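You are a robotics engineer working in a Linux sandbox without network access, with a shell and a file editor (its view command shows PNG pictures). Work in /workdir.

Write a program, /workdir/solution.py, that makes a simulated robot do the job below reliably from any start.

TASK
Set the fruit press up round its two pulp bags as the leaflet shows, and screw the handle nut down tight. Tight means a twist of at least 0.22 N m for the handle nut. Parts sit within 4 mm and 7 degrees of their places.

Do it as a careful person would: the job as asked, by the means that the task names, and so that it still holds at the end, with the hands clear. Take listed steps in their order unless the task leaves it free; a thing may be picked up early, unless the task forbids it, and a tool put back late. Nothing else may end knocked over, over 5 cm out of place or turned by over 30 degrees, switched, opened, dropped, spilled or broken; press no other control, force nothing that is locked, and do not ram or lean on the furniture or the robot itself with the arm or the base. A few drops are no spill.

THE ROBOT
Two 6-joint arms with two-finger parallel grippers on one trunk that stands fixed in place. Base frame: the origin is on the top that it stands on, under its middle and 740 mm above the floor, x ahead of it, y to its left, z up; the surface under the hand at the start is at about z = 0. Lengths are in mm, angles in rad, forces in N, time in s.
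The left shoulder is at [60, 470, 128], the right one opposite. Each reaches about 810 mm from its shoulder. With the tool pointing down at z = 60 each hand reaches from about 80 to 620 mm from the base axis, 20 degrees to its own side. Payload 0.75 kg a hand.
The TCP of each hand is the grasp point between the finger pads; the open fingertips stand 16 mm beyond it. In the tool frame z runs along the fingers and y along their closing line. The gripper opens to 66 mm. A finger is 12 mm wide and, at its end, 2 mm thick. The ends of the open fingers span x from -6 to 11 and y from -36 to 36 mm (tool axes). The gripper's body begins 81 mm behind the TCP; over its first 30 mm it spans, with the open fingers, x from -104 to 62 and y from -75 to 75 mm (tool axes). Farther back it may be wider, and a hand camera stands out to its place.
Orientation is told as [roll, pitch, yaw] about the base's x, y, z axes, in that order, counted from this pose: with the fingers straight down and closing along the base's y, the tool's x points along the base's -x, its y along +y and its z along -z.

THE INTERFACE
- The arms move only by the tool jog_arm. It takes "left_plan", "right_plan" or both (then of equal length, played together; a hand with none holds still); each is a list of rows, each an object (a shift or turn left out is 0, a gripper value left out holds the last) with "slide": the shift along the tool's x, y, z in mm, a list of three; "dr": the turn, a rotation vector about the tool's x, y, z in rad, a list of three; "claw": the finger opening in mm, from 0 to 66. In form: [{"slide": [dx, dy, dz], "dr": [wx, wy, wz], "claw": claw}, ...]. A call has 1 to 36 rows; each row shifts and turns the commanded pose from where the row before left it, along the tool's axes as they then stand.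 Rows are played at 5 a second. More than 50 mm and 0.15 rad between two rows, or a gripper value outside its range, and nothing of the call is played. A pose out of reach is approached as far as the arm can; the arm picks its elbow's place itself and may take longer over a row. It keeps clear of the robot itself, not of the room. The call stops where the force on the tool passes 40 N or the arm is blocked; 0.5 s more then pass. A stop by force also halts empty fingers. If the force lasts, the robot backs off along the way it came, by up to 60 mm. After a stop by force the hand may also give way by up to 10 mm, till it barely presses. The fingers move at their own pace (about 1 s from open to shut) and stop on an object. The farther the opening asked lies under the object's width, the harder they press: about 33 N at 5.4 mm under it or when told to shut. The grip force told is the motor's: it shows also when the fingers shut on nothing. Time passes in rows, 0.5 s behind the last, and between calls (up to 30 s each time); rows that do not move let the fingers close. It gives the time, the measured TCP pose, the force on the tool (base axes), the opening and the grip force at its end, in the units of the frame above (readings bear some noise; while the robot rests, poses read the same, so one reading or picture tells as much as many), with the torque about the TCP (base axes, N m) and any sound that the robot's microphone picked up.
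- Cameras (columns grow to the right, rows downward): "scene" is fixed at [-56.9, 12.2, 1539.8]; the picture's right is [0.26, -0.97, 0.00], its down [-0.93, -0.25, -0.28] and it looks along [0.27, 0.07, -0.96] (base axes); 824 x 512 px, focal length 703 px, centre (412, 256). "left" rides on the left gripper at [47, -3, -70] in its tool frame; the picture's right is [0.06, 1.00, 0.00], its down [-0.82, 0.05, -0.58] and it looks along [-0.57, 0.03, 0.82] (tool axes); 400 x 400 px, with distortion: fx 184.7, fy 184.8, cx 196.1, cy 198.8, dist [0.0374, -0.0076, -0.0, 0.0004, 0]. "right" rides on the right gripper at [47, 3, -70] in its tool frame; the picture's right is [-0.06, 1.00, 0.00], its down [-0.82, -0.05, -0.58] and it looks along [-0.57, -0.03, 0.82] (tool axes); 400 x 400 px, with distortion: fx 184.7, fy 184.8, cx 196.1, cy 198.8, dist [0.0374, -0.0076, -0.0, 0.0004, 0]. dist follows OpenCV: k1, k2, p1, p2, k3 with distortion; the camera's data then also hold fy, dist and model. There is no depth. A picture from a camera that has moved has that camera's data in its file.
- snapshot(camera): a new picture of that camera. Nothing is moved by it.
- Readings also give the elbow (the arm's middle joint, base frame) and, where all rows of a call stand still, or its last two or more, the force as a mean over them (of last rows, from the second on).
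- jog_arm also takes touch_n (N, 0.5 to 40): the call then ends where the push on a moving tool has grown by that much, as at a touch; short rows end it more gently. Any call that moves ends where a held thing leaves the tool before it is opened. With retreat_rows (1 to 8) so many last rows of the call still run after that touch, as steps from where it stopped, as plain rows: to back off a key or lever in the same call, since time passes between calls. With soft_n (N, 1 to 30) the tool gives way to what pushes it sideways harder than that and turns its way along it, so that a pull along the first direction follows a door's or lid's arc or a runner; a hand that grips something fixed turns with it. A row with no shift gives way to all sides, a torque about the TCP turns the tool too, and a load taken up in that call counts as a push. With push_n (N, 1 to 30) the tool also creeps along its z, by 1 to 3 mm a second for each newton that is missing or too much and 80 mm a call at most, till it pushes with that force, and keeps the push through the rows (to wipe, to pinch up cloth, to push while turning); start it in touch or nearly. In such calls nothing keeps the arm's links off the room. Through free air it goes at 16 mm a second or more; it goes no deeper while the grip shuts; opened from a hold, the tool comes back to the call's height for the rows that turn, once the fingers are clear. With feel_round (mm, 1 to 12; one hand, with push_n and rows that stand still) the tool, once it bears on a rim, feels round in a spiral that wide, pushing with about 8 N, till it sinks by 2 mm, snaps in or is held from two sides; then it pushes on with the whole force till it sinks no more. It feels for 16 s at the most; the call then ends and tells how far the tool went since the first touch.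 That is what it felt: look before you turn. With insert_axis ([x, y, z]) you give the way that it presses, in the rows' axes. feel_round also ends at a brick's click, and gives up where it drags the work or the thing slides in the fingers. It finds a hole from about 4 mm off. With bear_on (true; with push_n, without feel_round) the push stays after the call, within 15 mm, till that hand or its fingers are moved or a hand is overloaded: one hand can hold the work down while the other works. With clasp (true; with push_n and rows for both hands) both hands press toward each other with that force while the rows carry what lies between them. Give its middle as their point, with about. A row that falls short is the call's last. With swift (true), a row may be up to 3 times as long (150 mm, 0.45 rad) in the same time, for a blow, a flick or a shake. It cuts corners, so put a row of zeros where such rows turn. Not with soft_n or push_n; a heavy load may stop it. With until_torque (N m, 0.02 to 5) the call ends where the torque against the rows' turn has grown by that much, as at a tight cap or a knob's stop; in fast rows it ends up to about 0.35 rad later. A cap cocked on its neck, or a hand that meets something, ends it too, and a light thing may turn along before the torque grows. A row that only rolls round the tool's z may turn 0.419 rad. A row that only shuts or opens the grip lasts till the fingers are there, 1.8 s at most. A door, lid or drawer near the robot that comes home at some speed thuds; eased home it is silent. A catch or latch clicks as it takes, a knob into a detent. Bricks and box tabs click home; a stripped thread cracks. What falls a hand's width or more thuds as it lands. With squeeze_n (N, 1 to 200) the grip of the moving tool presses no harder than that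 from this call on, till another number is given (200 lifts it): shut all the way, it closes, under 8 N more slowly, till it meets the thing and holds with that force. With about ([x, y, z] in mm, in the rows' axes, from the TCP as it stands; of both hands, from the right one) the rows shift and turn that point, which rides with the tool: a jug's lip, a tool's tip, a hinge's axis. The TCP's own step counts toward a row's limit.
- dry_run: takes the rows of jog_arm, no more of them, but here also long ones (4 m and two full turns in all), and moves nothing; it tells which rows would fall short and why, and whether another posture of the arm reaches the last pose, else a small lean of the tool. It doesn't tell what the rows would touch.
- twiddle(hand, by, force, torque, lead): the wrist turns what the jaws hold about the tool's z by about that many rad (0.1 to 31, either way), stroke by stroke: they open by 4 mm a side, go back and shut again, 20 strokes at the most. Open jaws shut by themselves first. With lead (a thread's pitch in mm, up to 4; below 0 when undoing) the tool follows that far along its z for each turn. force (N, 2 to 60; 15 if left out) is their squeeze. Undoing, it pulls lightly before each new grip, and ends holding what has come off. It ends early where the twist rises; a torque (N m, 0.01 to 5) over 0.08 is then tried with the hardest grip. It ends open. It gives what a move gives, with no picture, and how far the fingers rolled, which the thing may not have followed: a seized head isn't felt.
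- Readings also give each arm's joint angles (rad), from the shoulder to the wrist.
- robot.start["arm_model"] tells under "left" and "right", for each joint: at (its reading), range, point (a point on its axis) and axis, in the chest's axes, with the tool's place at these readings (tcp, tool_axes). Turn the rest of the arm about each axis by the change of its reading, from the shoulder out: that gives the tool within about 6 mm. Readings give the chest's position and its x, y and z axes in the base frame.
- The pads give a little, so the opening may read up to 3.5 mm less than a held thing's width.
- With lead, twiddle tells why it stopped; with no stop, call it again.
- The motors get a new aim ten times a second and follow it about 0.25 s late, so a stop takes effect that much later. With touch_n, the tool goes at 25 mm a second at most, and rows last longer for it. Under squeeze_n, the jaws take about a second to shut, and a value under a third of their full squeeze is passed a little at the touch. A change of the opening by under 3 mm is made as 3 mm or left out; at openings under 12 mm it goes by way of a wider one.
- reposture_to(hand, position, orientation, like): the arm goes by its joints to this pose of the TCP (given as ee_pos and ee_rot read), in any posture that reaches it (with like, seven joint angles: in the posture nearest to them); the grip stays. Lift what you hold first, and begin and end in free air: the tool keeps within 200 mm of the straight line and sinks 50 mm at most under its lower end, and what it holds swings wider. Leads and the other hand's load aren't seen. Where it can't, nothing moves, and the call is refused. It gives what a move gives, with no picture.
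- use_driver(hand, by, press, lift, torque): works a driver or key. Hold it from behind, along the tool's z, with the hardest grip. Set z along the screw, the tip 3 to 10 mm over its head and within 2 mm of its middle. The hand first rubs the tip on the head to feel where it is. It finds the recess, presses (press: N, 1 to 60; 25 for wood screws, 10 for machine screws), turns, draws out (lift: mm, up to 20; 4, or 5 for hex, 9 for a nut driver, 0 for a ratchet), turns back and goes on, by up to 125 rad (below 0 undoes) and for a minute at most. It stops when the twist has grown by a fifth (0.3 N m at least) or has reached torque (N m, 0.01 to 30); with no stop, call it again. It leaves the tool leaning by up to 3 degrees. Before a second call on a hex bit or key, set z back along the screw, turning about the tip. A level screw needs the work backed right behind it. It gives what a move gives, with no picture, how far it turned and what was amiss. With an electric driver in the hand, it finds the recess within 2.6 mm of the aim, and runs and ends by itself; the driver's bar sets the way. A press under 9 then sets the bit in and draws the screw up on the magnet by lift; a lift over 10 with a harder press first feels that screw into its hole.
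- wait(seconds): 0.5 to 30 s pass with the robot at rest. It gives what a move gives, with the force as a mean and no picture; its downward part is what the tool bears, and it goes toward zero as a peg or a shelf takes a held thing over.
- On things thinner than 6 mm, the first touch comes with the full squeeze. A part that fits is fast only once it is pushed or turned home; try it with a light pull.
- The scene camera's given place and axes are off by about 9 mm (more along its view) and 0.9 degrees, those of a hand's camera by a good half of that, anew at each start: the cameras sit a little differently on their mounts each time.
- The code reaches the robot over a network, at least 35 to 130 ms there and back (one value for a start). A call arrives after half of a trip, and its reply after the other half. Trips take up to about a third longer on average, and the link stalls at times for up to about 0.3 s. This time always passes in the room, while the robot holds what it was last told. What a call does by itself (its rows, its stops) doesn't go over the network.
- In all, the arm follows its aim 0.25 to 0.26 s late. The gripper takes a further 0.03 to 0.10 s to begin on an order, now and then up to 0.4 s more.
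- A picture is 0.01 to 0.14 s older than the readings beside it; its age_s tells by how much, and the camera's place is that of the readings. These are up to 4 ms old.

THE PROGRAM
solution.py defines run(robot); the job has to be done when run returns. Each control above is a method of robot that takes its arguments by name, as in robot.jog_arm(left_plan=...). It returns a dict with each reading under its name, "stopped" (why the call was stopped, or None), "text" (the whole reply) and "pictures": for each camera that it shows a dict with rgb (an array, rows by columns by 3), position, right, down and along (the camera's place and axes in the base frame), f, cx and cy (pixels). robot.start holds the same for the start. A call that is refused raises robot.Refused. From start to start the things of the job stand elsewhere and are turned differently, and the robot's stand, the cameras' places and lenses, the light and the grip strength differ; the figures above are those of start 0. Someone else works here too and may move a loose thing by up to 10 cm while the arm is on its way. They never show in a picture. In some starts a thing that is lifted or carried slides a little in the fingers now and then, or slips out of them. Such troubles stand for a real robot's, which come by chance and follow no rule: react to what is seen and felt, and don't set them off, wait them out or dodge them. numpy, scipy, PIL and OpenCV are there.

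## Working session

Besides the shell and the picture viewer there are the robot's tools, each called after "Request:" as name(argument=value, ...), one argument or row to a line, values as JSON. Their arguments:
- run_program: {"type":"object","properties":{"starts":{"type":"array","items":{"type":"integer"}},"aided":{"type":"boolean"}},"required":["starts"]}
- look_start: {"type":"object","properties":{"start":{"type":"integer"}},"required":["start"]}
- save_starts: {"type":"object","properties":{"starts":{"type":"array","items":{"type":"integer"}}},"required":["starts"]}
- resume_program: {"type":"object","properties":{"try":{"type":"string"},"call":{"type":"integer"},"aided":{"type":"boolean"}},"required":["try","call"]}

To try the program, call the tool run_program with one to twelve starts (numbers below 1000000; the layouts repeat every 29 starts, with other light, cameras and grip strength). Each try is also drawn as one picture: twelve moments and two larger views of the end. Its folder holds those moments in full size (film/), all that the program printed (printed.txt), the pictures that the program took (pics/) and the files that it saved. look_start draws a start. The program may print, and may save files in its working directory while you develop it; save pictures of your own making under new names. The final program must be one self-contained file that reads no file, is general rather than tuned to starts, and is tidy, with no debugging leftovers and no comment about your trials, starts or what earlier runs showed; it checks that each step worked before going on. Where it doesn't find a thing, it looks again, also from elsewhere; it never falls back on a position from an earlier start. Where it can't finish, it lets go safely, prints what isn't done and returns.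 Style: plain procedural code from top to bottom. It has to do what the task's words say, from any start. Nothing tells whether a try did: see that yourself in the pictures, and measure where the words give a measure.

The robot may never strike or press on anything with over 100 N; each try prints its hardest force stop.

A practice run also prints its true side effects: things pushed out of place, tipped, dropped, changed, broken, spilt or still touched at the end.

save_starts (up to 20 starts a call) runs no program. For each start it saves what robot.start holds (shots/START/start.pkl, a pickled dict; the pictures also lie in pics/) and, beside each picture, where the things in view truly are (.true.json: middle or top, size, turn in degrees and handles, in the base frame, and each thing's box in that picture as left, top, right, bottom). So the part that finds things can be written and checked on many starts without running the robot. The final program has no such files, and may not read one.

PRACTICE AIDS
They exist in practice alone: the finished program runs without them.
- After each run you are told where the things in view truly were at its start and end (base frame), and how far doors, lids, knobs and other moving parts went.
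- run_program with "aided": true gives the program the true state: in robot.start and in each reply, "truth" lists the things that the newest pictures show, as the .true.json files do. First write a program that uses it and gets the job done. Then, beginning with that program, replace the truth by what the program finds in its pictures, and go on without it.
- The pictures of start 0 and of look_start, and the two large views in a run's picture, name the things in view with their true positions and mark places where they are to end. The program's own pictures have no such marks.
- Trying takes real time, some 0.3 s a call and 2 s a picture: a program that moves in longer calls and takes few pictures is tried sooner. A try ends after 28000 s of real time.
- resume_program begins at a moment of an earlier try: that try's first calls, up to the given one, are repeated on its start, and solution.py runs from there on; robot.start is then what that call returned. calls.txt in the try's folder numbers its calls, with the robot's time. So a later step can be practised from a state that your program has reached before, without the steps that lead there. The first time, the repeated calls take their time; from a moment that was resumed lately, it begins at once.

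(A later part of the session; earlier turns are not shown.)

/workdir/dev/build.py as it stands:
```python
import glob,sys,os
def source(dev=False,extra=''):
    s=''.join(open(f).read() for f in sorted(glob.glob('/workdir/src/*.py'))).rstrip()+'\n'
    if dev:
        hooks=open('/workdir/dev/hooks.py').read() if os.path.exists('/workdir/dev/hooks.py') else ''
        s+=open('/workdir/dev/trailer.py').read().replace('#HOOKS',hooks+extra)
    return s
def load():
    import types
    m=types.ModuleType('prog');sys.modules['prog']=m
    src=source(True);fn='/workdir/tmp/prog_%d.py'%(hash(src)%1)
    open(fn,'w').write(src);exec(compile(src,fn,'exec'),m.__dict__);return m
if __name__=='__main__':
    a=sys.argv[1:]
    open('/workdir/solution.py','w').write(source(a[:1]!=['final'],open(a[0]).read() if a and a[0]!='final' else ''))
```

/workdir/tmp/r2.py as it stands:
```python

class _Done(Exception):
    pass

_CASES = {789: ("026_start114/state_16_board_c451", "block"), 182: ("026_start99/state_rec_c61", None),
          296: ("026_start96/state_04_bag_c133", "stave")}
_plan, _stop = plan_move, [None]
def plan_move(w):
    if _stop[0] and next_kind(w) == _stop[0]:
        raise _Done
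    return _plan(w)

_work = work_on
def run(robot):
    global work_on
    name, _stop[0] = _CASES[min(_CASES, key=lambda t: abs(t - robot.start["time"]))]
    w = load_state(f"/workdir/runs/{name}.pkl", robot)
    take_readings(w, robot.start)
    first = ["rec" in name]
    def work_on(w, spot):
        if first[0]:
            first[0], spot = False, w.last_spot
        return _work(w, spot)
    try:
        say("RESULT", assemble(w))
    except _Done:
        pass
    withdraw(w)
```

```bash
cd /workdir; grep -E "RECHECK|SEEK|MOVE|RECOVER|CHECK|LEAN|seated" runs/029_start114/trace.txt | cut -c1-150; echo; grep -E "RECHECK|SEEK|MOVE|RECOVER|CHECK|LEAN|seated" runs/027_start96/trace.txt | cut -c1-170; python dev/build.py tmp/r2.py
```

```text
[0 789] RECOVER None None
[10 817] CHECK views 0.62/1309(0.8 -0.2 1.6 | -0.1 -0.2 -0.1) 0.64/1056(0.4 0.3 1.4 | -0.1 -0.2 0.0) 0.52/1327(0.8 -0.8 0.3 | -0.1 0.0 0.1) 0.57/1290(
[10 817] LEAN 0 r 60.7 sup 0.76
[10 817] LEAN 135 r 56.0 sup 0.65
[10 817] LEAN 45 r 60.8 sup 0.67
[10 817] LEAN 90 r 47.1 sup 0.71
[10 817] LEAN 225 r 59.8 sup 0.80
[10 817] LEAN 315 r 59.9 sup 0.66
[10 817] LEAN 180 r 59.0 sup 0.69
[10 817] LEAN 270 r 60.1 sup 0.75
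[29 861] CHECK views 0.37/1267(0.1 0.6 1.1 | 0.1 -0.0 -0.1) 0.46/1062(0.5 -0.6 1.6 | -0.2 -0.4 0.1) 0.38/1280(-2.0 0.1 -0.3 | 0.0 0.2 0.1) 0.42/1347(1
[29 861] LEAN 0 r 58.1 sup 0.75
[29 861] LEAN 135 r 59.5 sup 0.63
[29 861] LEAN 45 r 62.5 sup 0.70
[29 861] LEAN 90 r 46.9 sup 0.68
[29 861] LEAN 225 r 56.6 sup 0.72
[29 861] LEAN 315 r 55.7 sup 0.62
[29 861] LEAN 180 r 59.2 sup 0.60
[29 861] LEAN 270 r 55.2 sup 0.63
[48 911] CHECK views 0.38/1278(0.1 0.8 1.4 | 0.1 -0.1 -0.1) 0.47/1064(0.5 -0.0 2.2 | -0.0 -0.4 0.0) 0.45/1344(0.3 -0.6 -1.6 | -0.1 0.1 0.0) 0.44/1291(
[48 911] LEAN 0 r 58.1 sup 0.69
[48 911] LEAN 135 r 59.8 sup 0.57
[48 911] LEAN 45 r 62.3 sup 0.66
[48 911] LEAN 90 r 60.7 sup 0.67
[48 911] LEAN 225 r 57.0 sup 0.72
[48 911] LEAN 315 r 55.4 sup 0.61
[48 911] LEAN 180 r 59.2 sup 0.59
[48 911] LEAN 270 r 55.1 sup 0.64
[48 911] ==== MOVE 1 board left press usual tilt 40/40 w 10 from [ 409. -159.   20.] to [429.  99. 148.] lift [ 0.  0. 38.] cpu 9
[77 964] CHECK (-1.2 -1.3 0.4 | 0.1 -0.3 -0.7) sup 0.87 n 110 views 0.55/1450(-1.7 0.1 0.3 | 0.2 0.0 0.2) 0.00/0(0.0 -0.0 -0.0 | -0.0 0.0 -0.0)
[77 964] seated (-1.2 -1.3 0.4 | 0.1 -0.3 -0.7)
[77 964] ==== MOVE 2 board right table usual tilt 0/0 w 10 from [ 518. -121.   20.] to [155.  75.   0.] lift [ 0.  0. 38.] cpu 14
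[119 1036] CHECK views 0.65/1413(0.5 -0.0 1.2 | -0.1 -0.1 -0.1) 0.60/1478(-1.9 -0.7 0.3 | -0.2 0.2 0.2) 0.55/1419(-2.0 -0.6 0.1 | 0.1 0.2 0.2) 0.60/13
[119 1036] LEAN 0 r 59.9 sup 0.78
[119 1036] LEAN 135 r 57.8 sup 0.58
[119 1036] LEAN 45 r 60.0 sup 0.68
[119 1036] LEAN 90 r 58.1 sup 0.66
[119 1036] LEAN 225 r 59.4 sup 0.76
[119 1036] LEAN 315 r 59.6 sup 0.72
[119 1036] LEAN 180 r 58.5 sup 0.68
[119 1036] LEAN 270 r 59.7 sup 0.73
[119 1036] ==== MOVE 3 board left press usual tilt 10/10 w 10 from [154.  75.  21.] to [370.  99. 148.] lift [ 0.  0. 38.] cpu 18
[149 1082] CHECK (0.4 -0.6 0.2 | -0.3 -1.1 -0.5) sup 0.79 n 165 views 0.60/1536(-2.2 1.2 0.8 | 0.4 0.2 0.1) 0.58/1256(-0.8 -0.9 -0.8 | 0.1 0.2 0.0)
[149 1082] seated (0.4 -0.6 0.2 | -0.3 -1.1 -0.5)

[0 296] RECOVER None None
[0 296] ==== MOVE 1 bag left table AWKWARD slant 24 tilt 33/24 w 39 from [642. 121.  46.] to [155. 175.   0.] lift [ 0.  0. 38.] cpu 2
[12 320] ==== MOVE 2 bag left table held tilt 33/54 w 42 from [638. 110.  72.] to [180. 200.   0.] lift [ 0.  0. 38.] cpu 3
[19 335] RECOVER [145.2  198.7  111.34] Mishap: a bag has turned in the fingers.
[21 338] ==== MOVE 2 bag left table held tilt 54/54 w 42 from [169. 195. 117.] to [150. 187.  26.] lift [ 0.  0. 38.] cpu 5
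[38 361] RECOVER [196.2  199.93 122.99] Mishap: a bag is no longer as it was.
[54 414] RECHECK bag 0.93 at [130. 175.  65.] up [ 0.06 -0.52  0.85] doubted
[71 470] SEEK bag 7 views 1 spots: bag 0.54 at [145. 196.  46.] up [-0. -0.  1.] cpu 12
[71 470] ==== MOVE 3 bag left press usual tilt 20/20 w 39 from [145. 196.  46.] to [439.  98.  56.] lift [ 0.  0. 38.] cpu 12
[94 515] CHECK (0.2 -1.5 -0.3 | -0.2 -0.1 0.1) sup 0.72 n 222 views 0.63/1356(0.3 -1.7 0.8 | -0.2 -0.2 -0.2) 0.55/1245(0.2 -0.6 1.0 | -0.0 0.0 -0.1)
[94 515] seated (0.2 -1.5 -0.3 | -0.2 -0.1 0.1)
```

Request:
resume_program(
  try="026_start99",
  call=61,
)

```text
start 99: the program ran to its end; ended at 2605 s after 1173 calls; force stops 0; side effects: none; picture: runs/030_start99/film.png
truly, at the start (base frame, mm): press base middle [395.0, 100.0, 124.0], turned -90.0 degrees; cage floor middle [269.0, 350.0, 12.0], turned 6.0 degrees; oak stave middle [661.0, 260.0, 60.0], turned -32.0 degrees; oak stave middle [578.0, 215.0, 60.0], turned -124.0 degrees; oak stave middle [399.0, 363.0, 60.0], turned -77.0 degrees; oak stave middle [400.0, 564.0, 60.0], turned 160.0 degrees; oak stave middle [656.0, 501.0, 60.0], turned -35.0 degrees; oak stave middle [447.0, 630.0, 60.0], turned -89.0 degrees; oak stave middle [577.0, 103.0, 60.0], turned -118.0 degrees; oak stave middle [636.0, 209.0, 60.0], turned 3.0 degrees; cage hoop middle [264.0, 591.0, 9.0], turned 80.0 degrees; pulp bag middle [452.0, -400.0, 46.0], turned -55.0 degrees; half-moon board middle [390.0, -120.0, 20.0], turned 88.0 degrees; press block middle [350.0, -263.0, 17.0], turned -79.0 degrees; pulp bag middle [546.0, -257.0, 46.0], turned 4.0 degrees; half-moon board middle [445.0, -260.0, 20.0], turned -90.0 degrees
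truly, at the end (base frame, mm): press base middle [395.0, 100.0, 124.0], turned -90.0 degrees; oak stave middle [447.0, 145.0, 116.0], turned -46.0 degrees; oak stave middle [447.0, 52.0, 116.0], turned -135.0 degrees; oak stave middle [400.0, 166.0, 116.0], turned -2.0 degrees; oak stave middle [333.0, 100.0, 116.0], turned 89.0 degrees; oak stave middle [466.0, 99.0, 116.0], turned -90.0 degrees; oak stave middle [398.0, 33.0, 116.0], turned 179.0 degrees; oak stave middle [352.0, 52.0, 116.0], turned 136.0 degrees; oak stave middle [353.0, 146.0, 116.0], turned 44.0 degrees; cage hoop middle [399.0, 99.0, 159.0], turned -90.0 degrees; half-moon board middle [370.0, 99.0, 168.0], turned 92.0 degrees; press block middle [399.0, 125.0, 181.0], turned 89.0 degrees; pulp bag middle [367.0, 101.0, 102.0], turned 90.0 degrees; half-moon board middle [429.0, 99.0, 168.0], turned -89.0 degrees; press block middle [399.0, 73.0, 181.0], turned 90.0 degrees; bridge piece middle [399.0, 98.0, 209.0], turned -90.0 degrees
[59] the grip on a floor missed.
[141] the grip on a floor missed.
[314] a stave is no longer as it was.
[638] a hoop slipped out of the left hand.
[865] a block slipped out of the right hand.
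[1146 2570s] tighten 0.10
[1170 2599s] tighten 0.46
[1172 2601s] RESULT True
[1173 2605s] END cpu 181 MB 228
```

```bash
cd /workdir && cp -r src tmp/src_bak10 && grep -E "RECHECK|SEEK|MOVE|RECOVER|CLOSELY|SURVEY" runs/030_start99/trace.txt | cut -c1-160 | head -75; python dev/build.py && SEED=1 timeout 500 python tmp/v8.py 4 2>&1 | tail -3 | cut -c1-200
```

```text
[0 183] RECOVER [358.15 215.7  317.32] None
[17 234] RECHECK stave 0.71 at [395. 368.  60.] up [-0. -0.  1.] gone
[17 234] SEEK floor 7 views 1 spots: floor 0.30 at [370. 435.  18.] up [ 0.06 -0.05  1.  ] cpu 11
[17 234] SEEK stave 7 views 1 spots: stave 0.64 at [439. 280.  27.] up [-0.92  0.24  0.33] cpu 24
[33 297] SEEK floor 7 views 1 spots: floor 0.59 at [382. 437.  27.] up [ 0.07 -0.18  0.98] cpu 28
[33 297] CLOSELY True False
[52 357] SEEK stave 7 views 1 spots: stave 0.64 at [437. 280.  27.] up [-0.92  0.2   0.33] cpu 31
[52 357] CLOSELY True False
[52 357] ==== MOVE 1 floor left press AWKWARD slant 0 tilt 35/30 w 56 from [382. 437.  27.] to [399. 104.  50.] lift [ 0.  0. 38.] cpu 32
[59 373] RECOVER [401.94 382.39  90.19] Mishap: the grip on a floor missed.
[77 430] RECHECK floor 0.80 at [382. 437.  28.] up [ 0.07 -0.18  0.98] doubted
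[77 430] RECHECK stave 0.64 at [437. 280.  27.] up [-0.92  0.2   0.33] doubted
[93 469] SEEK floor 7 views 1 spots: floor 0.40 at [378. 438.  24.] up [-0.    0.16  0.99] cpu 43
[93 469] CLOSELY True False
[112 535] SEEK stave 7 views 1 spots: stave 0.64 at [437. 280.  27.] up [-0.92  0.2   0.33] cpu 46
[112 535] CLOSELY True False
[112 535] ==== MOVE 2 stave left table AWKWARD slant 0 tilt 15/60 w 42 from [437. 280.  27.] to [255. 275.   0.] lift [ 0.  0. 38.] cpu 47
[119 549] ==== MOVE 3 stave left table held tilt 16/61 w 43 from [436. 282.  62.] to [255. 275.   0.] lift [ 0.  0. 38.] cpu 48
[133 572] ==== MOVE 4 floor left press AWKWARD slant 0 tilt 31/30 w 56 from [378. 438.  24.] to [399. 104.  50.] lift [ 0.  0. 38.] cpu 49
[141 594] RECOVER [402.83 385.05  88.01] Mishap: the grip on a floor missed.
[159 649] RECHECK floor 0.41 at [379. 438.  24.] up [-0.    0.16  0.99] doubted
[175 691] SEEK floor 7 views 1 spots: floor 0.37 at [379. 439.  26.] up [-0.03  0.19  0.98] cpu 62
[175 691] CLOSELY True False
[175 691] ==== MOVE 5 floor left press AWKWARD slant 0 tilt 30/30 w 56 from [379. 439.  26.] to [399. 104.  50.] lift [ 0.  0. 38.] cpu 62
[182 712] ==== MOVE 6 floor left table held tilt 31/22 w 60 from [378. 439.  59.] to [ 155. -100.    0.] lift [ 0.  0. 38.] cpu 64
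[201 737] ==== MOVE 7 floor left press usual tilt 30/30 w 56 from [152. -97.  14.] to [399. 104.  50.] lift [ 0.  0. 38.] cpu 65
[230 785] ==== MOVE 8 bag right press usual tilt 30/30 w 39 from [ 549. -253.   46.] to [368. 103.  56.] lift [ 0.  0. 38.] cpu 67
[261 842] ==== MOVE 9 bag right table usual tilt 0/0 w 41 from [ 457. -397.   46.] to [ 155. -100.    0.] lift [ 0.  0. 38.] cpu 69
[282 879] ==== MOVE 10 bag left press usual tilt 30/30 w 39 from [ 157. -102.   47.] to [431. 104.  56.] lift [ 0.  0. 38.] cpu 70
[310 937] ==== MOVE 11 stave left press usual tilt 10/10 w 42 from [255. 271.  62.] to [333. 103.  56.] lift [ 0.  0. 38.] cpu 79
[314 953] RECOVER [352.98 -28.31 183.89] Mishap: a stave is no longer as it was.
[330 992] RECHECK washer 0.34 at [ 295. -162.    5.] up [ 0. -0.  1.] doubted
[345 1033] SEEK stave 7 views 1 spots: stave 0.63 at [204. 229.   8.] up [1.   0.05 0.01] cpu 87
[345 1033] CLOSELY True False
[361 1080] SEEK washer 7 views 1 spots: washer 0.47 at [ 295. -164.    5.] up [-0.  0.  1.] cpu 90
[361 1080] CLOSELY True False
[361 1080] ==== MOVE 12 stave left press AWKWARD slant 0 tilt 6/84 w 42 from [204. 229.   8.] to [333. 103.  56.] lift [ 0.  0. 38.] cpu 91
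[377 1103] ==== MOVE 13 stave left press held tilt 5/84 w 43 from [208. 231.  45.] to [399. 170.  56.] lift [ 0.  0. 38.] cpu 91
[395 1126] ==== MOVE 14 stave left press usual tilt 10/10 w 42 from [395. 570.  60.] to [333. 103.  56.] lift [ 0.  0. 38.] cpu 94
[422 1170] ==== MOVE 15 stave left press usual tilt 30/30 w 9 from [653. 509.  60.] to [466. 104.  56.] lift [ 0.  0. 38.] cpu 96
[447 1205] ==== MOVE 16 stave left press usual tilt 30/30 w 9 from [441. 637.  60.] to [400.  37.  56.] lift [ 0.  0. 38.] cpu 98
[474 1252] ==== MOVE 17 stave left press usual tilt 30/30 w 9 from [661. 267.  60.] to [446. 151.  56.] lift [ 0.  0. 38.] cpu 100
[498 1288] ==== MOVE 18 stave left press usual tilt 30/30 w 9 from [636. 216.  60.] to [352. 150.  56.] lift [ 0.  0. 38.] cpu 102
[522 1326] ==== MOVE 19 stave left table usual tilt 20/20 w 42 from [577. 107.  60.] to [230. -50.   0.] lift [ 0.  0. 38.] cpu 104
[546 1373] ==== MOVE 20 stave left press usual tilt 30/30 w 9 from [233. -49.  62.] to [352.  56.  56.] lift [ 0.  0. 38.] cpu 106
[571 1406] ==== MOVE 21 stave left table usual tilt 10/10 w 42 from [580. 220.  60.] to [155. -50.   0.] lift [ 0.  0. 38.] cpu 108
[597 1441] ==== MOVE 22 stave right press usual tilt 40/40 w 9 from [157. -47.  61.] to [446.  57.  56.] lift [ 0.  0. 38.] cpu 111
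[629 1489] ==== MOVE 23 hoop left press usual tilt 20/20 w 23 from [254. 601.   9.] to [399. 104. 151.] lift [ 0.  0. 38.] cpu 113
[638 1507] RECOVER [269.01 682.57  58.06] Mishap: a hoop slipped out of the left hand.
[654 1544] SEEK hoop 7 views 1 spots: hoop 0.47 at [254. 601.   9.] up [0. 0. 1.] cpu 123
[668 1593] SEEK hoop 7 views 1 spots: hoop 0.33 at [254. 602.   9.] up [0. 0. 1.] cpu 130
[668 1593] CLOSELY True False
[668 1593] ==== MOVE 24 hoop left press usual tilt 20/20 w 23 from [254. 602.   9.] to [399. 104. 151.] lift [ 0.  0. 38.] cpu 130
[702 1670] ==== MOVE 25 board right press usual tilt 30/30 w 10 from [ 390. -119.   20.] to [370. 104. 148.] lift [ 0.  0. 38.] cpu 136
[740 1735] ==== MOVE 26 board right table usual tilt 0/0 w 10 from [ 446. -258.   20.] to [ 155. -100.    0.] lift [ 0.  0. 38.] cpu 140
[777 1821] ==== MOVE 27 board left press usual tilt 30/30 w 10 from [ 157. -100.   21.] to [429. 104. 148.] lift [ 0.  0. 38.] cpu 144
[804 1871] ==== MOVE 28 block right table usual tilt 0/0 w 24 from [ 352. -262.   17.] to [ 155. -100.    0.] lift [ 0.  0. 38.] cpu 149
[827 1907] ==== MOVE 29 block left press usual tilt 20/20 w 24 from [ 156. -101.   18.] to [399. 130. 164.] lift [ 0.  0. 38.] cpu 150
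[856 1960] ==== MOVE 30 block right press usual tilt 60/60 w 24 from [ 271. -427.   17.] to [399.  78. 164.] lift [ 0.  0. 38.] cpu 153
[865 1992] RECOVER [ 277.44 -402.13   70.02] Mishap: a block slipped out of the right hand.
[881 2033] SEEK block 7 views 1 spots: block 0.79 at [ 270. -424.   17.] up [0. 0. 1.] cpu 158
[897 2079] SEEK block 7 views 1 spots: block 0.81 at [ 270. -423.   17.] up [0. 0. 1.] cpu 161
[897 2079] CLOSELY True False
[897 2079] ==== MOVE 31 block right table usual tilt 0/0 w 24 from [ 270. -423.   17.] to [180. -75.   0.] lift [ 0.  0. 38.] cpu 162
[921 2121] ==== MOVE 32 block left press usual tilt 20/20 w 24 from [181. -77.  18.] to [399.  78. 164.] lift [ 0.  0. 38.] cpu 164
[953 2187] ==== MOVE 33 plate left press usual tilt 20/20 w 40 from [197. 122.  11.] to [399. 104. 198.] lift [ 0.  0. 38.] cpu 166
[980 2228] ==== MOVE 34 washer left press usual tilt 40/40 w 41 from [ 295. -161.    5.] to [399. 104. 220.] lift [ 0.  0. 38.] cpu 168
[1008 2280] ==== MOVE 35 nut right press usual tilt 50/50 w 35 from [ 155. -302.   17.] to [399. 104. 244.] lift [ 0.  0. 38.] cpu 171
4 True cpu 40 sim 1228 calls 494 pics 170 noroute 0 travels 118 [10, 12, 12, 14, 14, 14, 14, 15, 15, 15] strokes 19
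```

Request:
run_program(
  starts=[116,117,118,119,120,121,122,123,124,125,126,127],
)

```text
start 116: the program ran to its end; ended at 1953 s after 987 calls; force stops 0; side effects: none; picture: runs/031_start116/film.png
truly, at the start (base frame, mm): press base middle [388.0, 102.0, 124.0], turned -90.0 degrees; cage floor middle [309.0, 337.0, 12.0], turned -83.0 degrees; oak stave middle [707.0, 420.0, 60.0], turned 126.0 degrees; oak stave middle [476.0, 435.0, 68.0], turned -90.0 degrees; oak stave middle [607.0, 202.0, 60.0], turned -5.0 degrees; oak stave middle [707.0, 319.0, 60.0], turned -151.0 degrees; oak stave middle [434.0, 396.0, 60.0], turned -124.0 degrees; oak stave middle [394.0, 621.0, 60.0], turned -55.0 degrees; oak stave middle [518.0, 596.0, 60.0], turned 67.0 degrees; oak stave middle [599.0, 381.0, 60.0], turned 113.0 degrees; cage hoop middle [242.0, 559.0, 9.0], turned -65.0 degrees; pulp bag middle [295.0, -265.0, 46.0], turned -106.0 degrees; half-moon board middle [431.0, -104.0, 20.0], turned -116.0 degrees; press block middle [553.0, -347.0, 17.0], turned 144.0 degrees; pulp bag middle [561.0, -165.0, 46.0], turned -69.0 degrees; half-moon board middle [451.0, -254.0, 20.0], turned -89.0 degrees
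truly, at the end (base frame, mm): press base middle [388.0, 102.0, 124.0], turned -90.0 degrees; cage floor middle [395.0, 101.0, 62.0], turned -90.0 degrees; oak stave middle [461.0, 102.0, 116.0], turned -90.0 degrees; oak stave middle [395.0, 167.0, 116.0], turned 0.0 degrees; oak stave middle [394.0, 35.0, 116.0], turned -180.0 degrees; oak stave middle [348.0, 55.0, 116.0], turned 136.0 degrees; oak stave middle [328.0, 101.0, 116.0], turned 91.0 degrees; oak stave middle [347.0, 148.0, 116.0], turned 45.0 degrees; cage hoop middle [394.0, 100.0, 159.0], turned 90.0 degrees; press block middle [394.0, 126.0, 181.0], turned 89.0 degrees; half-moon board middle [364.0, 102.0, 168.0], turned 90.0 degrees; press block middle [393.0, 75.0, 181.0], turned -91.0 degrees; bridge piece middle [394.0, 102.0, 209.0], turned 90.0 degrees; thrust collar middle [393.0, 102.0, 226.0], turned 38.0 degrees; handle nut middle [394.0, 102.0, 249.0], turned 5.0 degrees; stave rack middle [510.0, 400.0, 15.0], turned -90.0 degrees
[53 126s] map 22 cpu 67 
[121] a bag slipped out of the right hand.
[192] a bag is no longer as it was.
[395] a stave does not sit right.
[651] a block slipped out of the right hand.
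[958 1894s] tighten 0.11
[984 1946s] tighten 0.55
The press is set up and its nut is tight.
[987 1953s] END cpu 182 MB 278

start 117: the program ran to its end; ended at 3462 s after 1308 calls; force stops 0; side effects: none; picture: runs/031_start117/film.png
truly, at the start (base frame, mm): press base middle [418.0, 58.0, 124.0], turned -89.0 degrees; cage floor middle [321.0, 285.0, 12.0], turned -91.0 degrees; oak stave middle [638.0, 475.0, 60.0], turned -79.0 degrees; oak stave middle [667.0, 120.0, 60.0], turned -79.0 degrees; oak stave middle [440.0, 537.0, 60.0], turned 77.0 degrees; oak stave middle [698.0, 358.0, 60.0], turned -89.0 degrees; oak stave middle [557.0, 564.0, 60.0], turned 6.0 degrees; oak stave middle [434.0, 271.0, 60.0], turned -62.0 degrees; oak stave middle [615.0, 183.0, 60.0], turned 153.0 degrees; oak stave middle [688.0, 187.0, 60.0], turned 114.0 degrees; cage hoop middle [293.0, 521.0, 9.0], turned -178.0 degrees; pulp bag middle [384.0, -337.0, 46.0], turned -72.0 degrees; half-moon board middle [394.0, -185.0, 20.0], turned -106.0 degrees; press block middle [632.0, 35.0, 17.0], turned -97.0 degrees; pulp bag middle [531.0, -130.0, 46.0], turned 42.0 degrees; half-moon board middle [239.0, -364.0, 20.0], turned -66.0 degrees
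truly, at the end (base frame, mm): press base middle [419.0, 57.0, 124.0], turned -89.0 degrees; cage floor middle [425.0, 58.0, 62.0], turned -90.0 degrees; oak stave middle [491.0, 59.0, 116.0], turned -89.0 degrees; oak stave middle [378.0, 9.0, 116.0], turned 137.0 degrees; oak stave middle [358.0, 57.0, 116.0], turned 92.0 degrees; oak stave middle [472.0, 11.0, 116.0], turned -134.0 degrees; oak stave middle [471.0, 105.0, 116.0], turned -44.0 degrees; oak stave middle [424.0, 124.0, 116.0], turned 1.0 degrees; oak stave middle [377.0, 104.0, 116.0], turned 45.0 degrees; oak stave middle [426.0, -9.0, 116.0], turned -178.0 degrees; cage hoop middle [424.0, 58.0, 159.0], turned -89.0 degrees; half-moon board middle [454.0, 58.0, 168.0], turned -89.0 degrees; press block middle [426.0, 32.0, 181.0], turned 91.0 degrees; pulp bag middle [393.0, 60.0, 102.0], turned 91.0 degrees; half-moon board middle [395.0, 57.0, 168.0], turned 90.0 degrees; press block middle [424.0, 83.0, 181.0], turned 91.0 degrees
[53 126s] map 20 cpu 78 ba 0.37 bo 0.27 ho 0.34
[575 1144s] PUSH stave 135 53.5
[771] a washer is not to be found or not to be reached.
[830] a washer is not to be found or not to be reached.
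[895] a washer is not to be found or not to be reached.
[954] a washer is not to be found or not to be reached.
[1015] a washer is not to be found or not to be reached.
[1080] a washer is not to be found or not to be reached.
[1139] a washer is not to be found or not to be reached.
[1204] a washer is not to be found or not to be reached.
[1246] a washer is not to be found or not to be reached.
[1307] a washer is not to be found or not to be reached.
Not done: placing the washer, placing the nut, tightening the nut.
[1308 3462s] END cpu 580 MB 265

start 118: the program ran to its end; ended at 1674 s after 858 calls; force stops 0; side effects: none; picture: runs/031_start118/film.png
truly, at the start (base frame, mm): press base middle [369.0, 54.0, 124.0], turned -94.0 degrees; cage floor middle [269.0, 281.0, 12.0], turned -91.0 degrees; oak stave middle [627.0, 388.0, 60.0], turned -133.0 degrees; oak stave middle [494.0, 380.0, 68.0], turned -90.0 degrees; oak stave middle [575.0, 332.0, 60.0], turned 0.0 degrees; oak stave middle [551.0, 144.0, 60.0], turned -127.0 degrees; oak stave middle [380.0, 224.0, 60.0], turned -101.0 degrees; oak stave middle [630.0, 151.0, 60.0], turned 100.0 degrees; oak stave middle [557.0, 32.0, 60.0], turned 77.0 degrees; oak stave middle [427.0, 563.0, 60.0], turned -94.0 degrees; cage hoop middle [304.0, 519.0, 9.0], turned 99.0 degrees; pulp bag middle [460.0, -197.0, 46.0], turned 16.0 degrees; half-moon board middle [305.0, -160.0, 20.0], turned -50.0 degrees; press block middle [101.0, -145.0, 17.0], turned 139.0 degrees; pulp bag middle [485.0, -326.0, 46.0], turned 74.0 degrees; half-moon board middle [319.0, -468.0, 20.0], turned 105.0 degrees
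truly, at the end (base frame, mm): press base middle [369.0, 54.0, 124.0], turned -94.0 degrees; cage floor middle [374.0, 54.0, 62.0], turned -94.0 degrees; oak stave middle [308.0, 58.0, 116.0], turned 86.0 degrees; oak stave middle [425.0, 97.0, 116.0], turned -49.0 degrees; oak stave middle [331.0, 103.0, 116.0], turned 41.0 degrees; oak stave middle [370.0, -13.0, 116.0], turned 176.0 degrees; oak stave middle [441.0, 49.0, 116.0], turned -94.0 degrees; oak stave middle [418.0, 4.0, 116.0], turned -139.0 degrees; oak stave middle [325.0, 10.0, 116.0], turned 131.0 degrees; oak stave middle [379.0, 120.0, 116.0], turned -4.0 degrees; cage hoop middle [376.0, 53.0, 159.0], turned -94.0 degrees; half-moon board middle [345.0, 56.0, 168.0], turned 85.0 degrees; press block middle [377.0, 79.0, 181.0], turned -94.0 degrees; half-moon board middle [404.0, 52.0, 168.0], turned -94.0 degrees; press block middle [373.0, 28.0, 181.0], turned 86.0 degrees; bridge piece middle [374.0, 53.0, 209.0], turned 86.0 degrees
[53 126s] map 22 cpu 69 
[470] a board slipped out of the right hand.
[700] a nut slipped out of the right hand.
[855 1667s] tighten 0.58
The press is set up and its nut is tight.
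[858 1674s] END cpu 168 MB 264

start 119: the program ran to its end; ended at 1503 s after 769 calls; force stops 0; side effects: none; picture: runs/031_start119/film.png
truly, at the start (base frame, mm): press base middle [360.0, 97.0, 124.0], turned -90.0 degrees; cage floor middle [256.0, 313.0, 12.0], turned -86.0 degrees; oak stave middle [452.0, 463.0, 68.0], turned 73.0 degrees; oak stave middle [667.0, 384.0, 60.0], turned 152.0 degrees; oak stave middle [562.0, 240.0, 60.0], turned -124.0 degrees; oak stave middle [541.0, 69.0, 60.0], turned 53.0 degrees; oak stave middle [571.0, 547.0, 60.0], turned 32.0 degrees; oak stave middle [443.0, 240.0, 60.0], turned 167.0 degrees; oak stave middle [465.0, 611.0, 60.0], turned -62.0 degrees; oak stave middle [602.0, 121.0, 60.0], turned 171.0 degrees; cage hoop middle [254.0, 546.0, 9.0], turned 35.0 degrees; pulp bag middle [494.0, -165.0, 46.0], turned 108.0 degrees; half-moon board middle [130.0, -133.0, 20.0], turned 158.0 degrees; press block middle [126.0, 139.0, 17.0], turned 84.0 degrees; pulp bag middle [493.0, -340.0, 46.0], turned 132.0 degrees; half-moon board middle [359.0, -320.0, 20.0], turned 142.0 degrees
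truly, at the end (base frame, mm): press base middle [360.0, 97.0, 124.0], turned -90.0 degrees; cage floor middle [365.0, 97.0, 62.0], turned -90.0 degrees; oak stave middle [431.0, 97.0, 116.0], turned -91.0 degrees; oak stave middle [318.0, 51.0, 116.0], turned 135.0 degrees; oak stave middle [319.0, 145.0, 116.0], turned 45.0 degrees; oak stave middle [299.0, 98.0, 116.0], turned 90.0 degrees; oak stave middle [366.0, 163.0, 116.0], turned 0.0 degrees; oak stave middle [412.0, 51.0, 116.0], turned -135.0 degrees; oak stave middle [365.0, 32.0, 116.0], turned 180.0 degrees; cage hoop middle [365.0, 99.0, 159.0], turned 90.0 degrees; pulp bag middle [334.0, 97.0, 102.0], turned 89.0 degrees; half-moon board middle [336.0, 97.0, 168.0], turned 90.0 degrees; press block middle [366.0, 71.0, 181.0], turned 89.0 degrees; half-moon board middle [395.0, 97.0, 168.0], turned -90.0 degrees; press block middle [366.0, 123.0, 181.0], turned 89.0 degrees; bridge piece middle [365.0, 97.0, 209.0], turned -90.0 degrees
[53 131s] map 22 cpu 69 wa 0.37
[717 1392s] tighten 0.09
[766 1496s] tighten 0.48
The press is set up and its nut is tight.
[769 1502s] END cpu 137 MB 265

start 120: the program ran to its end; ended at 1647 s after 871 calls; force stops 0; side effects: none; picture: runs/031_start120/film.png
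truly, at the start (base frame, mm): press base middle [393.0, -15.0, 124.0], turned -89.0 degrees; cage floor middle [172.0, 200.0, 12.0], turned 1.0 degrees; oak stave middle [637.0, 464.0, 60.0], turned 44.0 degrees; oak stave middle [410.0, 317.0, 60.0], turned 164.0 degrees; oak stave middle [524.0, 533.0, 60.0], turned -87.0 degrees; oak stave middle [626.0, 203.0, 60.0], turned -99.0 degrees; oak stave middle [658.0, 264.0, 60.0], turned -53.0 degrees; oak stave middle [710.0, 292.0, 60.0], turned -50.0 degrees; oak stave middle [587.0, 145.0, 60.0], turned 99.0 degrees; oak stave middle [622.0, 76.0, 60.0], turned 6.0 degrees; cage hoop middle [259.0, 453.0, 9.0], turned 124.0 degrees; pulp bag middle [552.0, -216.0, 46.0], turned -101.0 degrees; half-moon board middle [433.0, -215.0, 20.0], turned -143.0 degrees; press block middle [137.0, -36.0, 17.0], turned -125.0 degrees; pulp bag middle [541.0, -401.0, 46.0], turned 47.0 degrees; half-moon board middle [445.0, -360.0, 20.0], turned -90.0 degrees
truly, at the end (base frame, mm): press base middle [393.0, -15.0, 124.0], turned -89.0 degrees; cage floor middle [398.0, -15.0, 62.0], turned -90.0 degrees; oak stave middle [350.0, 32.0, 116.0], turned 46.0 degrees; oak stave middle [445.0, -62.0, 116.0], turned -136.0 degrees; oak stave middle [351.0, -62.0, 116.0], turned 136.0 degrees; oak stave middle [398.0, -81.0, 116.0], turned -180.0 degrees; oak stave middle [397.0, 52.0, 116.0], turned 0.0 degrees; oak stave middle [445.0, 33.0, 116.0], turned -45.0 degrees; oak stave middle [331.0, -15.0, 116.0], turned 90.0 degrees; oak stave middle [464.0, -15.0, 116.0], turned -91.0 degrees; cage hoop middle [398.0, -14.0, 159.0], turned -89.0 degrees; half-moon board middle [370.0, -13.0, 168.0], turned 90.0 degrees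; press block middle [399.0, 13.0, 181.0], turned 91.0 degrees; half-moon board middle [429.0, -12.0, 168.0], turned -89.0 degrees; press block middle [399.0, -39.0, 181.0], turned 91.0 degrees; bridge piece middle [398.0, -13.0, 209.0], turned -89.0 degrees
[53 128s] map 22 cpu 68 ba 0.39
[312] a stave slipped out of the left hand.
[401] a stave does not sit right.
[868 1640s] tighten 0.53
The press is set up and its nut is tight.
[871 1647s] END cpu 164 MB 284

start 121: the program ran to its end; ended at 1510 s after 805 calls; force stops 0; side effects: none; picture: runs/031_start121/film.png
truly, at the start (base frame, mm): press base middle [394.0, 109.0, 124.0], turned -88.0 degrees; cage floor middle [352.0, 325.0, 12.0], turned -89.0 degrees; oak stave middle [611.0, 356.0, 60.0], turned -48.0 degrees; oak stave middle [669.0, 520.0, 60.0], turned -157.0 degrees; oak stave middle [451.0, 632.0, 60.0], turned -150.0 degrees; oak stave middle [633.0, 189.0, 60.0], turned -150.0 degrees; oak stave middle [617.0, 412.0, 60.0], turned 121.0 degrees; oak stave middle [585.0, 231.0, 60.0], turned -87.0 degrees; oak stave middle [633.0, 281.0, 60.0], turned -113.0 degrees; oak stave middle [635.0, 144.0, 60.0], turned -5.0 degrees; cage hoop middle [288.0, 587.0, 9.0], turned 178.0 degrees; pulp bag middle [483.0, -57.0, 46.0], turned 9.0 degrees; half-moon board middle [120.0, -150.0, 20.0], turned 84.0 degrees; press block middle [315.0, -153.0, 17.0], turned 63.0 degrees; pulp bag middle [570.0, -243.0, 46.0], turned -96.0 degrees; half-moon board middle [387.0, -263.0, 20.0], turned -103.0 degrees
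truly, at the end (base frame, mm): press base middle [395.0, 109.0, 124.0], turned -88.0 degrees; cage floor middle [400.0, 109.0, 62.0], turned 92.0 degrees; oak stave middle [466.0, 111.0, 116.0], turned -88.0 degrees; oak stave middle [351.0, 154.0, 116.0], turned 48.0 degrees; oak stave middle [333.0, 107.0, 116.0], turned 92.0 degrees; oak stave middle [449.0, 64.0, 116.0], turned -133.0 degrees; oak stave middle [401.0, 43.0, 116.0], turned -178.0 degrees; oak stave middle [354.0, 60.0, 116.0], turned 136.0 degrees; oak stave middle [398.0, 175.0, 116.0], turned 2.0 degrees; cage hoop middle [401.0, 108.0, 159.0], turned -88.0 degrees; half-moon board middle [370.0, 107.0, 168.0], turned 92.0 degrees; press block middle [400.0, 82.0, 181.0], turned 93.0 degrees; half-moon board middle [429.0, 110.0, 168.0], turned -87.0 degrees; press block middle [398.0, 134.0, 181.0], turned -88.0 degrees; bridge piece middle [399.0, 108.0, 209.0], turned -88.0 degrees; thrust collar middle [401.0, 109.0, 226.0], turned 46.0 degrees
[53 128s] map 22 cpu 71 
[802 1503s] tighten 0.47
The press is set up and its nut is tight.
[805 1510s] END cpu 148 MB 283

start 122: the program ran to its end; ended at 1746 s after 912 calls; force stops 0; side effects: none; picture: runs/031_start122/film.png
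truly, at the start (base frame, mm): press base middle [395.0, -100.0, 124.0], turned -90.0 degrees; cage floor middle [288.0, 128.0, 12.0], turned -173.0 degrees; oak stave middle [693.0, 7.0, 60.0], turned 48.0 degrees; oak stave middle [505.0, 414.0, 60.0], turned 9.0 degrees; oak stave middle [623.0, -56.0, 60.0], turned 117.0 degrees; oak stave middle [565.0, -136.0, 60.0], turned -140.0 degrees; oak stave middle [418.0, 109.0, 60.0], turned -77.0 degrees; oak stave middle [634.0, 112.0, 60.0], turned -114.0 degrees; oak stave middle [604.0, 320.0, 60.0], turned 140.0 degrees; oak stave middle [599.0, 196.0, 60.0], turned -100.0 degrees; cage hoop middle [245.0, 370.0, 9.0], turned 30.0 degrees; pulp bag middle [546.0, -495.0, 46.0], turned 116.0 degrees; half-moon board middle [451.0, -322.0, 20.0], turned -81.0 degrees; press block middle [187.0, -52.0, 17.0], turned 172.0 degrees; pulp bag middle [344.0, -516.0, 46.0], turned 141.0 degrees; half-moon board middle [447.0, -473.0, 20.0], turned -92.0 degrees
truly, at the end (base frame, mm): press base middle [395.0, -100.0, 124.0], turned -90.0 degrees; cage floor middle [400.0, -100.0, 62.0], turned 91.0 degrees; oak stave middle [399.0, -34.0, 116.0], turned 1.0 degrees; oak stave middle [352.0, -53.0, 116.0], turned 45.0 degrees; oak stave middle [400.0, -167.0, 116.0], turned -179.0 degrees; oak stave middle [447.0, -146.0, 116.0], turned -134.0 degrees; oak stave middle [446.0, -52.0, 116.0], turned -45.0 degrees; oak stave middle [466.0, -99.0, 116.0], turned -89.0 degrees; oak stave middle [353.0, -148.0, 116.0], turned 137.0 degrees; oak stave middle [333.0, -100.0, 116.0], turned 90.0 degrees; cage hoop middle [399.0, -99.0, 159.0], turned 90.0 degrees; half-moon board middle [428.0, -102.0, 168.0], turned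 -90.0 degrees; press block middle [399.0, -76.0, 181.0], turned -90.0 degrees; pulp bag middle [368.0, -101.0, 102.0], turned 88.0 degrees; half-moon board middle [369.0, -102.0, 168.0], turned 90.0 degrees; press block middle [400.0, -128.0, 181.0], turned -90.0 degrees
[53 125s] map 22 cpu 67 
[286] a stave is no longer as it was.
[843 1625s] tighten 0.11
[896 1714s] tighten 0.12
[909 1738s] tighten 0.44
The press is set up and its nut is tight.
[912 1746s] END cpu 181 MB 278

start 123: the program ran to its end; ended at 1844 s after 961 calls; force stops 0; side effects: none; picture: runs/031_start123/film.png
truly, at the start (base frame, mm): press base middle [410.0, 93.0, 124.0], turned -84.0 degrees; cage floor middle [250.0, 333.0, 12.0], turned 174.0 degrees; oak stave middle [658.0, 442.0, 60.0], turned -64.0 degrees; oak stave middle [395.0, 495.0, 60.0], turned -14.0 degrees; oak stave middle [210.0, 197.0, 60.0], turned 146.0 degrees; oak stave middle [624.0, 279.0, 60.0], turned 130.0 degrees; oak stave middle [610.0, 446.0, 60.0], turned -119.0 degrees; oak stave middle [385.0, 355.0, 60.0], turned -74.0 degrees; oak stave middle [625.0, 507.0, 60.0], turned 134.0 degrees; oak stave middle [586.0, 131.0, 60.0], turned -119.0 degrees; cage hoop middle [232.0, 589.0, 9.0], turned -10.0 degrees; pulp bag middle [533.0, -104.0, 46.0], turned -97.0 degrees; half-moon board middle [440.0, -117.0, 20.0], turned -99.0 degrees; press block middle [234.0, -133.0, 17.0], turned 112.0 degrees; pulp bag middle [500.0, -257.0, 46.0], turned 155.0 degrees; half-moon board middle [464.0, -381.0, 20.0], turned 174.0 degrees
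truly, at the end (base frame, mm): press base middle [410.0, 92.0, 124.0], turned -84.0 degrees; cage floor middle [415.0, 93.0, 62.0], turned -86.0 degrees; oak stave middle [482.0, 99.0, 116.0], turned -86.0 degrees; oak stave middle [410.0, 160.0, 116.0], turned 4.0 degrees; oak stave middle [420.0, 27.0, 116.0], turned -177.0 degrees; oak stave middle [372.0, 43.0, 116.0], turned 139.0 degrees; oak stave middle [365.0, 136.0, 116.0], turned 49.0 degrees; oak stave middle [349.0, 88.0, 116.0], turned 94.0 degrees; oak stave middle [466.0, 50.0, 116.0], turned -130.0 degrees; cage hoop middle [416.0, 93.0, 159.0], turned 95.0 degrees; half-moon board middle [445.0, 95.0, 168.0], turned -84.0 degrees; press block middle [419.0, 67.0, 181.0], turned 97.0 degrees; pulp bag middle [384.0, 91.0, 102.0], turned 94.0 degrees; half-moon board middle [386.0, 89.0, 168.0], turned 97.0 degrees; press block middle [412.0, 118.0, 181.0], turned 96.0 degrees; bridge piece middle [414.0, 92.0, 209.0], turned 96.0 degrees
[53 130s] map 22 cpu 69 
[203] a bag slipped out of the left hand.
[835 1581s] tighten 0.13
[945 1813s] tighten 0.12
[958 1837s] tighten 0.49
The press is set up and its nut is tight.
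[961 1844s] END cpu 175 MB 269

start 124: the program ran to its end; ended at 1727 s after 904 calls; force stops 0; side effects: none; picture: runs/031_start124/film.png
truly, at the start (base frame, mm): press base middle [395.0, 100.0, 124.0], turned -90.0 degrees; cage floor middle [222.0, 325.0, 12.0], turned 1.0 degrees; oak stave middle [536.0, 603.0, 60.0], turned 118.0 degrees; oak stave middle [650.0, 493.0, 60.0], turned -141.0 degrees; oak stave middle [715.0, 288.0, 60.0], turned -142.0 degrees; oak stave middle [360.0, 399.0, 60.0], turned -155.0 degrees; oak stave middle [750.0, 209.0, 60.0], turned 56.0 degrees; oak stave middle [656.0, 123.0, 60.0], turned 97.0 degrees; oak stave middle [635.0, 214.0, 60.0], turned 2.0 degrees; oak stave middle [558.0, 126.0, 60.0], turned -95.0 degrees; cage hoop middle [340.0, 559.0, 9.0], turned 69.0 degrees; pulp bag middle [520.0, -90.0, 46.0], turned 60.0 degrees; half-moon board middle [155.0, -131.0, 20.0], turned 75.0 degrees; press block middle [342.0, -270.0, 17.0], turned 156.0 degrees; pulp bag middle [544.0, -275.0, 46.0], turned 59.0 degrees; half-moon board middle [439.0, -307.0, 20.0], turned -104.0 degrees
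truly, at the end (base frame, mm): press base middle [395.0, 100.0, 124.0], turned -90.0 degrees; cage floor middle [400.0, 100.0, 62.0], turned -90.0 degrees; oak stave middle [447.0, 147.0, 116.0], turned -45.0 degrees; oak stave middle [353.0, 147.0, 116.0], turned 45.0 degrees; oak stave middle [400.0, 34.0, 116.0], turned 179.0 degrees; oak stave middle [334.0, 100.0, 116.0], turned 90.0 degrees; oak stave middle [447.0, 53.0, 116.0], turned -135.0 degrees; oak stave middle [353.0, 53.0, 116.0], turned 135.0 degrees; oak stave middle [466.0, 100.0, 116.0], turned -91.0 degrees; oak stave middle [400.0, 166.0, 116.0], turned 0.0 degrees; cage hoop middle [400.0, 100.0, 159.0], turned 89.0 degrees; half-moon board middle [370.0, 101.0, 168.0], turned 90.0 degrees; press block middle [399.0, 75.0, 181.0], turned -91.0 degrees; half-moon board middle [430.0, 100.0, 168.0], turned -91.0 degrees; press block middle [400.0, 127.0, 181.0], turned -90.0 degrees; bridge piece middle [399.0, 101.0, 209.0], turned 90.0 degrees
[53 127s] map 22 cpu 71 ho 0.36
[534] a board is no longer as it was.
[901 1720s] tighten 0.53
The press is set up and its nut is tight.
[904 1727s] END cpu 176 MB 267

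start 125: the program ran to its end; ended at 2633 s after 1238 calls; force stops 2, the hardest at 46 N; side effects: none; picture: runs/031_start125/film.png
truly, at the start (base frame, mm): press base middle [400.0, 92.0, 124.0], turned -91.0 degrees; cage floor middle [325.0, 325.0, 12.0], turned -90.0 degrees; oak stave middle [410.0, 521.0, 60.0], turned -50.0 degrees; oak stave middle [621.0, 580.0, 60.0], turned 176.0 degrees; oak stave middle [510.0, 259.0, 68.0], turned 58.0 degrees; oak stave middle [633.0, 494.0, 60.0], turned -65.0 degrees; oak stave middle [544.0, 505.0, 68.0], turned -90.0 degrees; oak stave middle [437.0, 275.0, 60.0], turned -45.0 degrees; oak stave middle [145.0, 348.0, 60.0], turned -32.0 degrees; oak stave middle [548.0, 613.0, 60.0], turned 9.0 degrees; cage hoop middle [269.0, 554.0, 9.0], turned 64.0 degrees; pulp bag middle [639.0, 112.0, 46.0], turned -134.0 degrees; half-moon board middle [344.0, -228.0, 20.0], turned 96.0 degrees; press block middle [169.0, -65.0, 17.0], turned 12.0 degrees; pulp bag middle [521.0, -157.0, 46.0], turned -59.0 degrees; half-moon board middle [487.0, -391.0, 20.0], turned 112.0 degrees
truly, at the end (base frame, mm): press base middle [400.0, 92.0, 124.0], turned -91.0 degrees; cage floor middle [406.0, 92.0, 62.0], turned -92.0 degrees; oak stave middle [472.0, 89.0, 116.0], turned -92.0 degrees; oak stave middle [451.0, 44.0, 116.0], turned -136.0 degrees; oak stave middle [340.0, 93.0, 116.0], turned 89.0 degrees; oak stave middle [407.0, 158.0, 116.0], turned 0.0 degrees; oak stave middle [357.0, 46.0, 116.0], turned 134.0 degrees; oak stave middle [360.0, 139.0, 116.0], turned 43.0 degrees; oak stave middle [404.0, 25.0, 116.0], turned 178.0 degrees; cage hoop middle [406.0, 93.0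, 159.0], turned 89.0 degrees; half-moon board middle [436.0, 91.0, 168.0], turned -91.0 degrees; press block middle [405.0, 64.0, 181.0], turned 89.0 degrees; pulp bag middle [375.0, 90.0, 102.0], turned 90.0 degrees; half-moon board middle [377.0, 92.0, 168.0], turned 89.0 degrees; press block middle [408.0, 117.0, 181.0], turned -91.0 degrees; bridge piece middle [407.0, 90.0, 209.0], turned -91.0 degrees
[53 130s] map 22 cpu 69 
[140] a bag slipped out of the left hand.
[189] a bag slipped out of the left hand.
[190] the left arm was stopped in row 4 (left hand): the held thing left the t
[269] a bag is no longer as it was.
[318] the left arm was stopped in row 1 (left hand): the force on the tool pas
[361] the left arm was stopped in row 2 (left hand): the force on the tool pas
[434] a bag is no longer as it was.
[606] a stave is no longer as it was.
[662] a stave does not sit right.
[1213 2592s] tighten 0.16
[1235 2626s] tighten 0.56
The press is set up and its nut is tight.
[1238 2632s] END cpu 232 MB 263

start 126: the program ran to its end; ended at 1614 s after 874 calls; force stops 0; side effects: none; picture: runs/031_start126/film.png
truly, at the start (base frame, mm): press base middle [423.0, 82.0, 124.0], turned -91.0 degrees; cage floor middle [325.0, 325.0, 12.0], turned -90.0 degrees; oak stave middle [507.0, 534.0, 68.0], turned -58.0 degrees; oak stave middle [670.0, 391.0, 60.0], turned 62.0 degrees; oak stave middle [659.0, 320.0, 60.0], turned 151.0 degrees; oak stave middle [209.0, 306.0, 60.0], turned 139.0 degrees; oak stave middle [437.0, 346.0, 60.0], turned -87.0 degrees; oak stave middle [625.0, 135.0, 60.0], turned 71.0 degrees; oak stave middle [657.0, 263.0, 60.0], turned 91.0 degrees; oak stave middle [604.0, 602.0, 60.0], turned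 -65.0 degrees; cage hoop middle [298.0, 569.0, 9.0], turned -163.0 degrees; pulp bag middle [548.0, -114.0, 46.0], turned -113.0 degrees; half-moon board middle [389.0, -112.0, 20.0], turned 157.0 degrees; press block middle [217.0, -4.0, 17.0], turned 163.0 degrees; pulp bag middle [526.0, -275.0, 46.0], turned -95.0 degrees; half-moon board middle [374.0, -391.0, 20.0], turned -51.0 degrees
truly, at the end (base frame, mm): press base middle [424.0, 81.0, 124.0], turned -91.0 degrees; cage floor middle [429.0, 81.0, 62.0], turned -91.0 degrees; oak stave middle [476.0, 127.0, 116.0], turned -45.0 degrees; oak stave middle [495.0, 80.0, 116.0], turned -90.0 degrees; oak stave middle [428.0, 15.0, 116.0], turned 179.0 degrees; oak stave middle [381.0, 35.0, 116.0], turned 135.0 degrees; oak stave middle [362.0, 82.0, 116.0], turned 90.0 degrees; oak stave middle [475.0, 34.0, 116.0], turned -136.0 degrees; oak stave middle [382.0, 129.0, 116.0], turned 44.0 degrees; oak stave middle [430.0, 147.0, 116.0], turned -1.0 degrees; cage hoop middle [429.0, 82.0, 159.0], turned -91.0 degrees; pulp bag middle [396.0, 80.0, 102.0], turned 93.0 degrees; half-moon board middle [400.0, 81.0, 168.0], turned 89.0 degrees; press block middle [428.0, 54.0, 181.0], turned -92.0 degrees; half-moon board middle [459.0, 80.0, 168.0], turned -91.0 degrees; press block middle [430.0, 106.0, 181.0], turned 89.0 degrees
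[53 125s] map 22 cpu 68 
[871 1607s] tighten 0.48
The press is set up and its nut is tight.
[874 1614s] END cpu 146 MB 276

start 127: the program ran to its end; ended at 1434 s after 764 calls; force stops 0; side effects: none; picture: runs/031_start127/film.png
truly, at the start (base frame, mm): press base middle [337.0, 37.0, 124.0], turned -89.0 degrees; cage floor middle [304.0, 263.0, 12.0], turned -86.0 degrees; oak stave middle [138.0, 250.0, 60.0], turned -54.0 degrees; oak stave middle [568.0, 164.0, 60.0], turned -16.0 degrees; oak stave middle [171.0, 308.0, 60.0], turned 28.0 degrees; oak stave middle [634.0, 316.0, 60.0], turned 66.0 degrees; oak stave middle [576.0, 444.0, 60.0], turned 135.0 degrees; oak stave middle [447.0, 592.0, 60.0], turned -36.0 degrees; oak stave middle [603.0, 526.0, 60.0], turned -96.0 degrees; oak stave middle [474.0, 180.0, 60.0], turned 174.0 degrees; cage hoop middle [252.0, 486.0, 9.0], turned -131.0 degrees; pulp bag middle [492.0, -145.0, 46.0], turned -141.0 degrees; half-moon board middle [349.0, -158.0, 20.0], turned -78.0 degrees; press block middle [135.0, -51.0, 17.0], turned -174.0 degrees; pulp bag middle [71.0, -187.0, 46.0], turned 81.0 degrees; half-moon board middle [439.0, -305.0, 20.0], turned 110.0 degrees
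truly, at the end (base frame, mm): press base middle [338.0, 36.0, 124.0], turned -89.0 degrees; cage floor middle [344.0, 36.0, 62.0], turned 90.0 degrees; oak stave middle [391.0, -11.0, 116.0], turned -135.0 degrees; oak stave middle [345.0, 102.0, 116.0], turned 0.0 degrees; oak stave middle [345.0, -30.0, 116.0], turned -180.0 degrees; oak stave middle [278.0, 36.0, 116.0], turned 90.0 degrees; oak stave middle [298.0, -11.0, 116.0], turned 135.0 degrees; oak stave middle [297.0, 83.0, 116.0], turned 46.0 degrees; cage hoop middle [344.0, 37.0, 159.0], turned -90.0 degrees; pulp bag middle [375.0, 37.0, 102.0], turned -90.0 degrees; half-moon board middle [373.0, 37.0, 168.0], turned -89.0 degrees; press block middle [342.0, 62.0, 181.0], turned -89.0 degrees; pulp bag middle [313.0, 37.0, 102.0], turned 92.0 degrees; half-moon board middle [314.0, 36.0, 168.0], turned 91.0 degrees; press block middle [344.0, 11.0, 181.0], turned -89.0 degrees; bridge piece middle [344.0, 37.0, 209.0], turned 90.0 degrees
[53 126s] map 22 cpu 69 
[346] a stave is no longer as it was.
[761 1427s] tighten 0.52
The press is set up and its nut is tight.
[764 1434s] END cpu 151 MB 266
```

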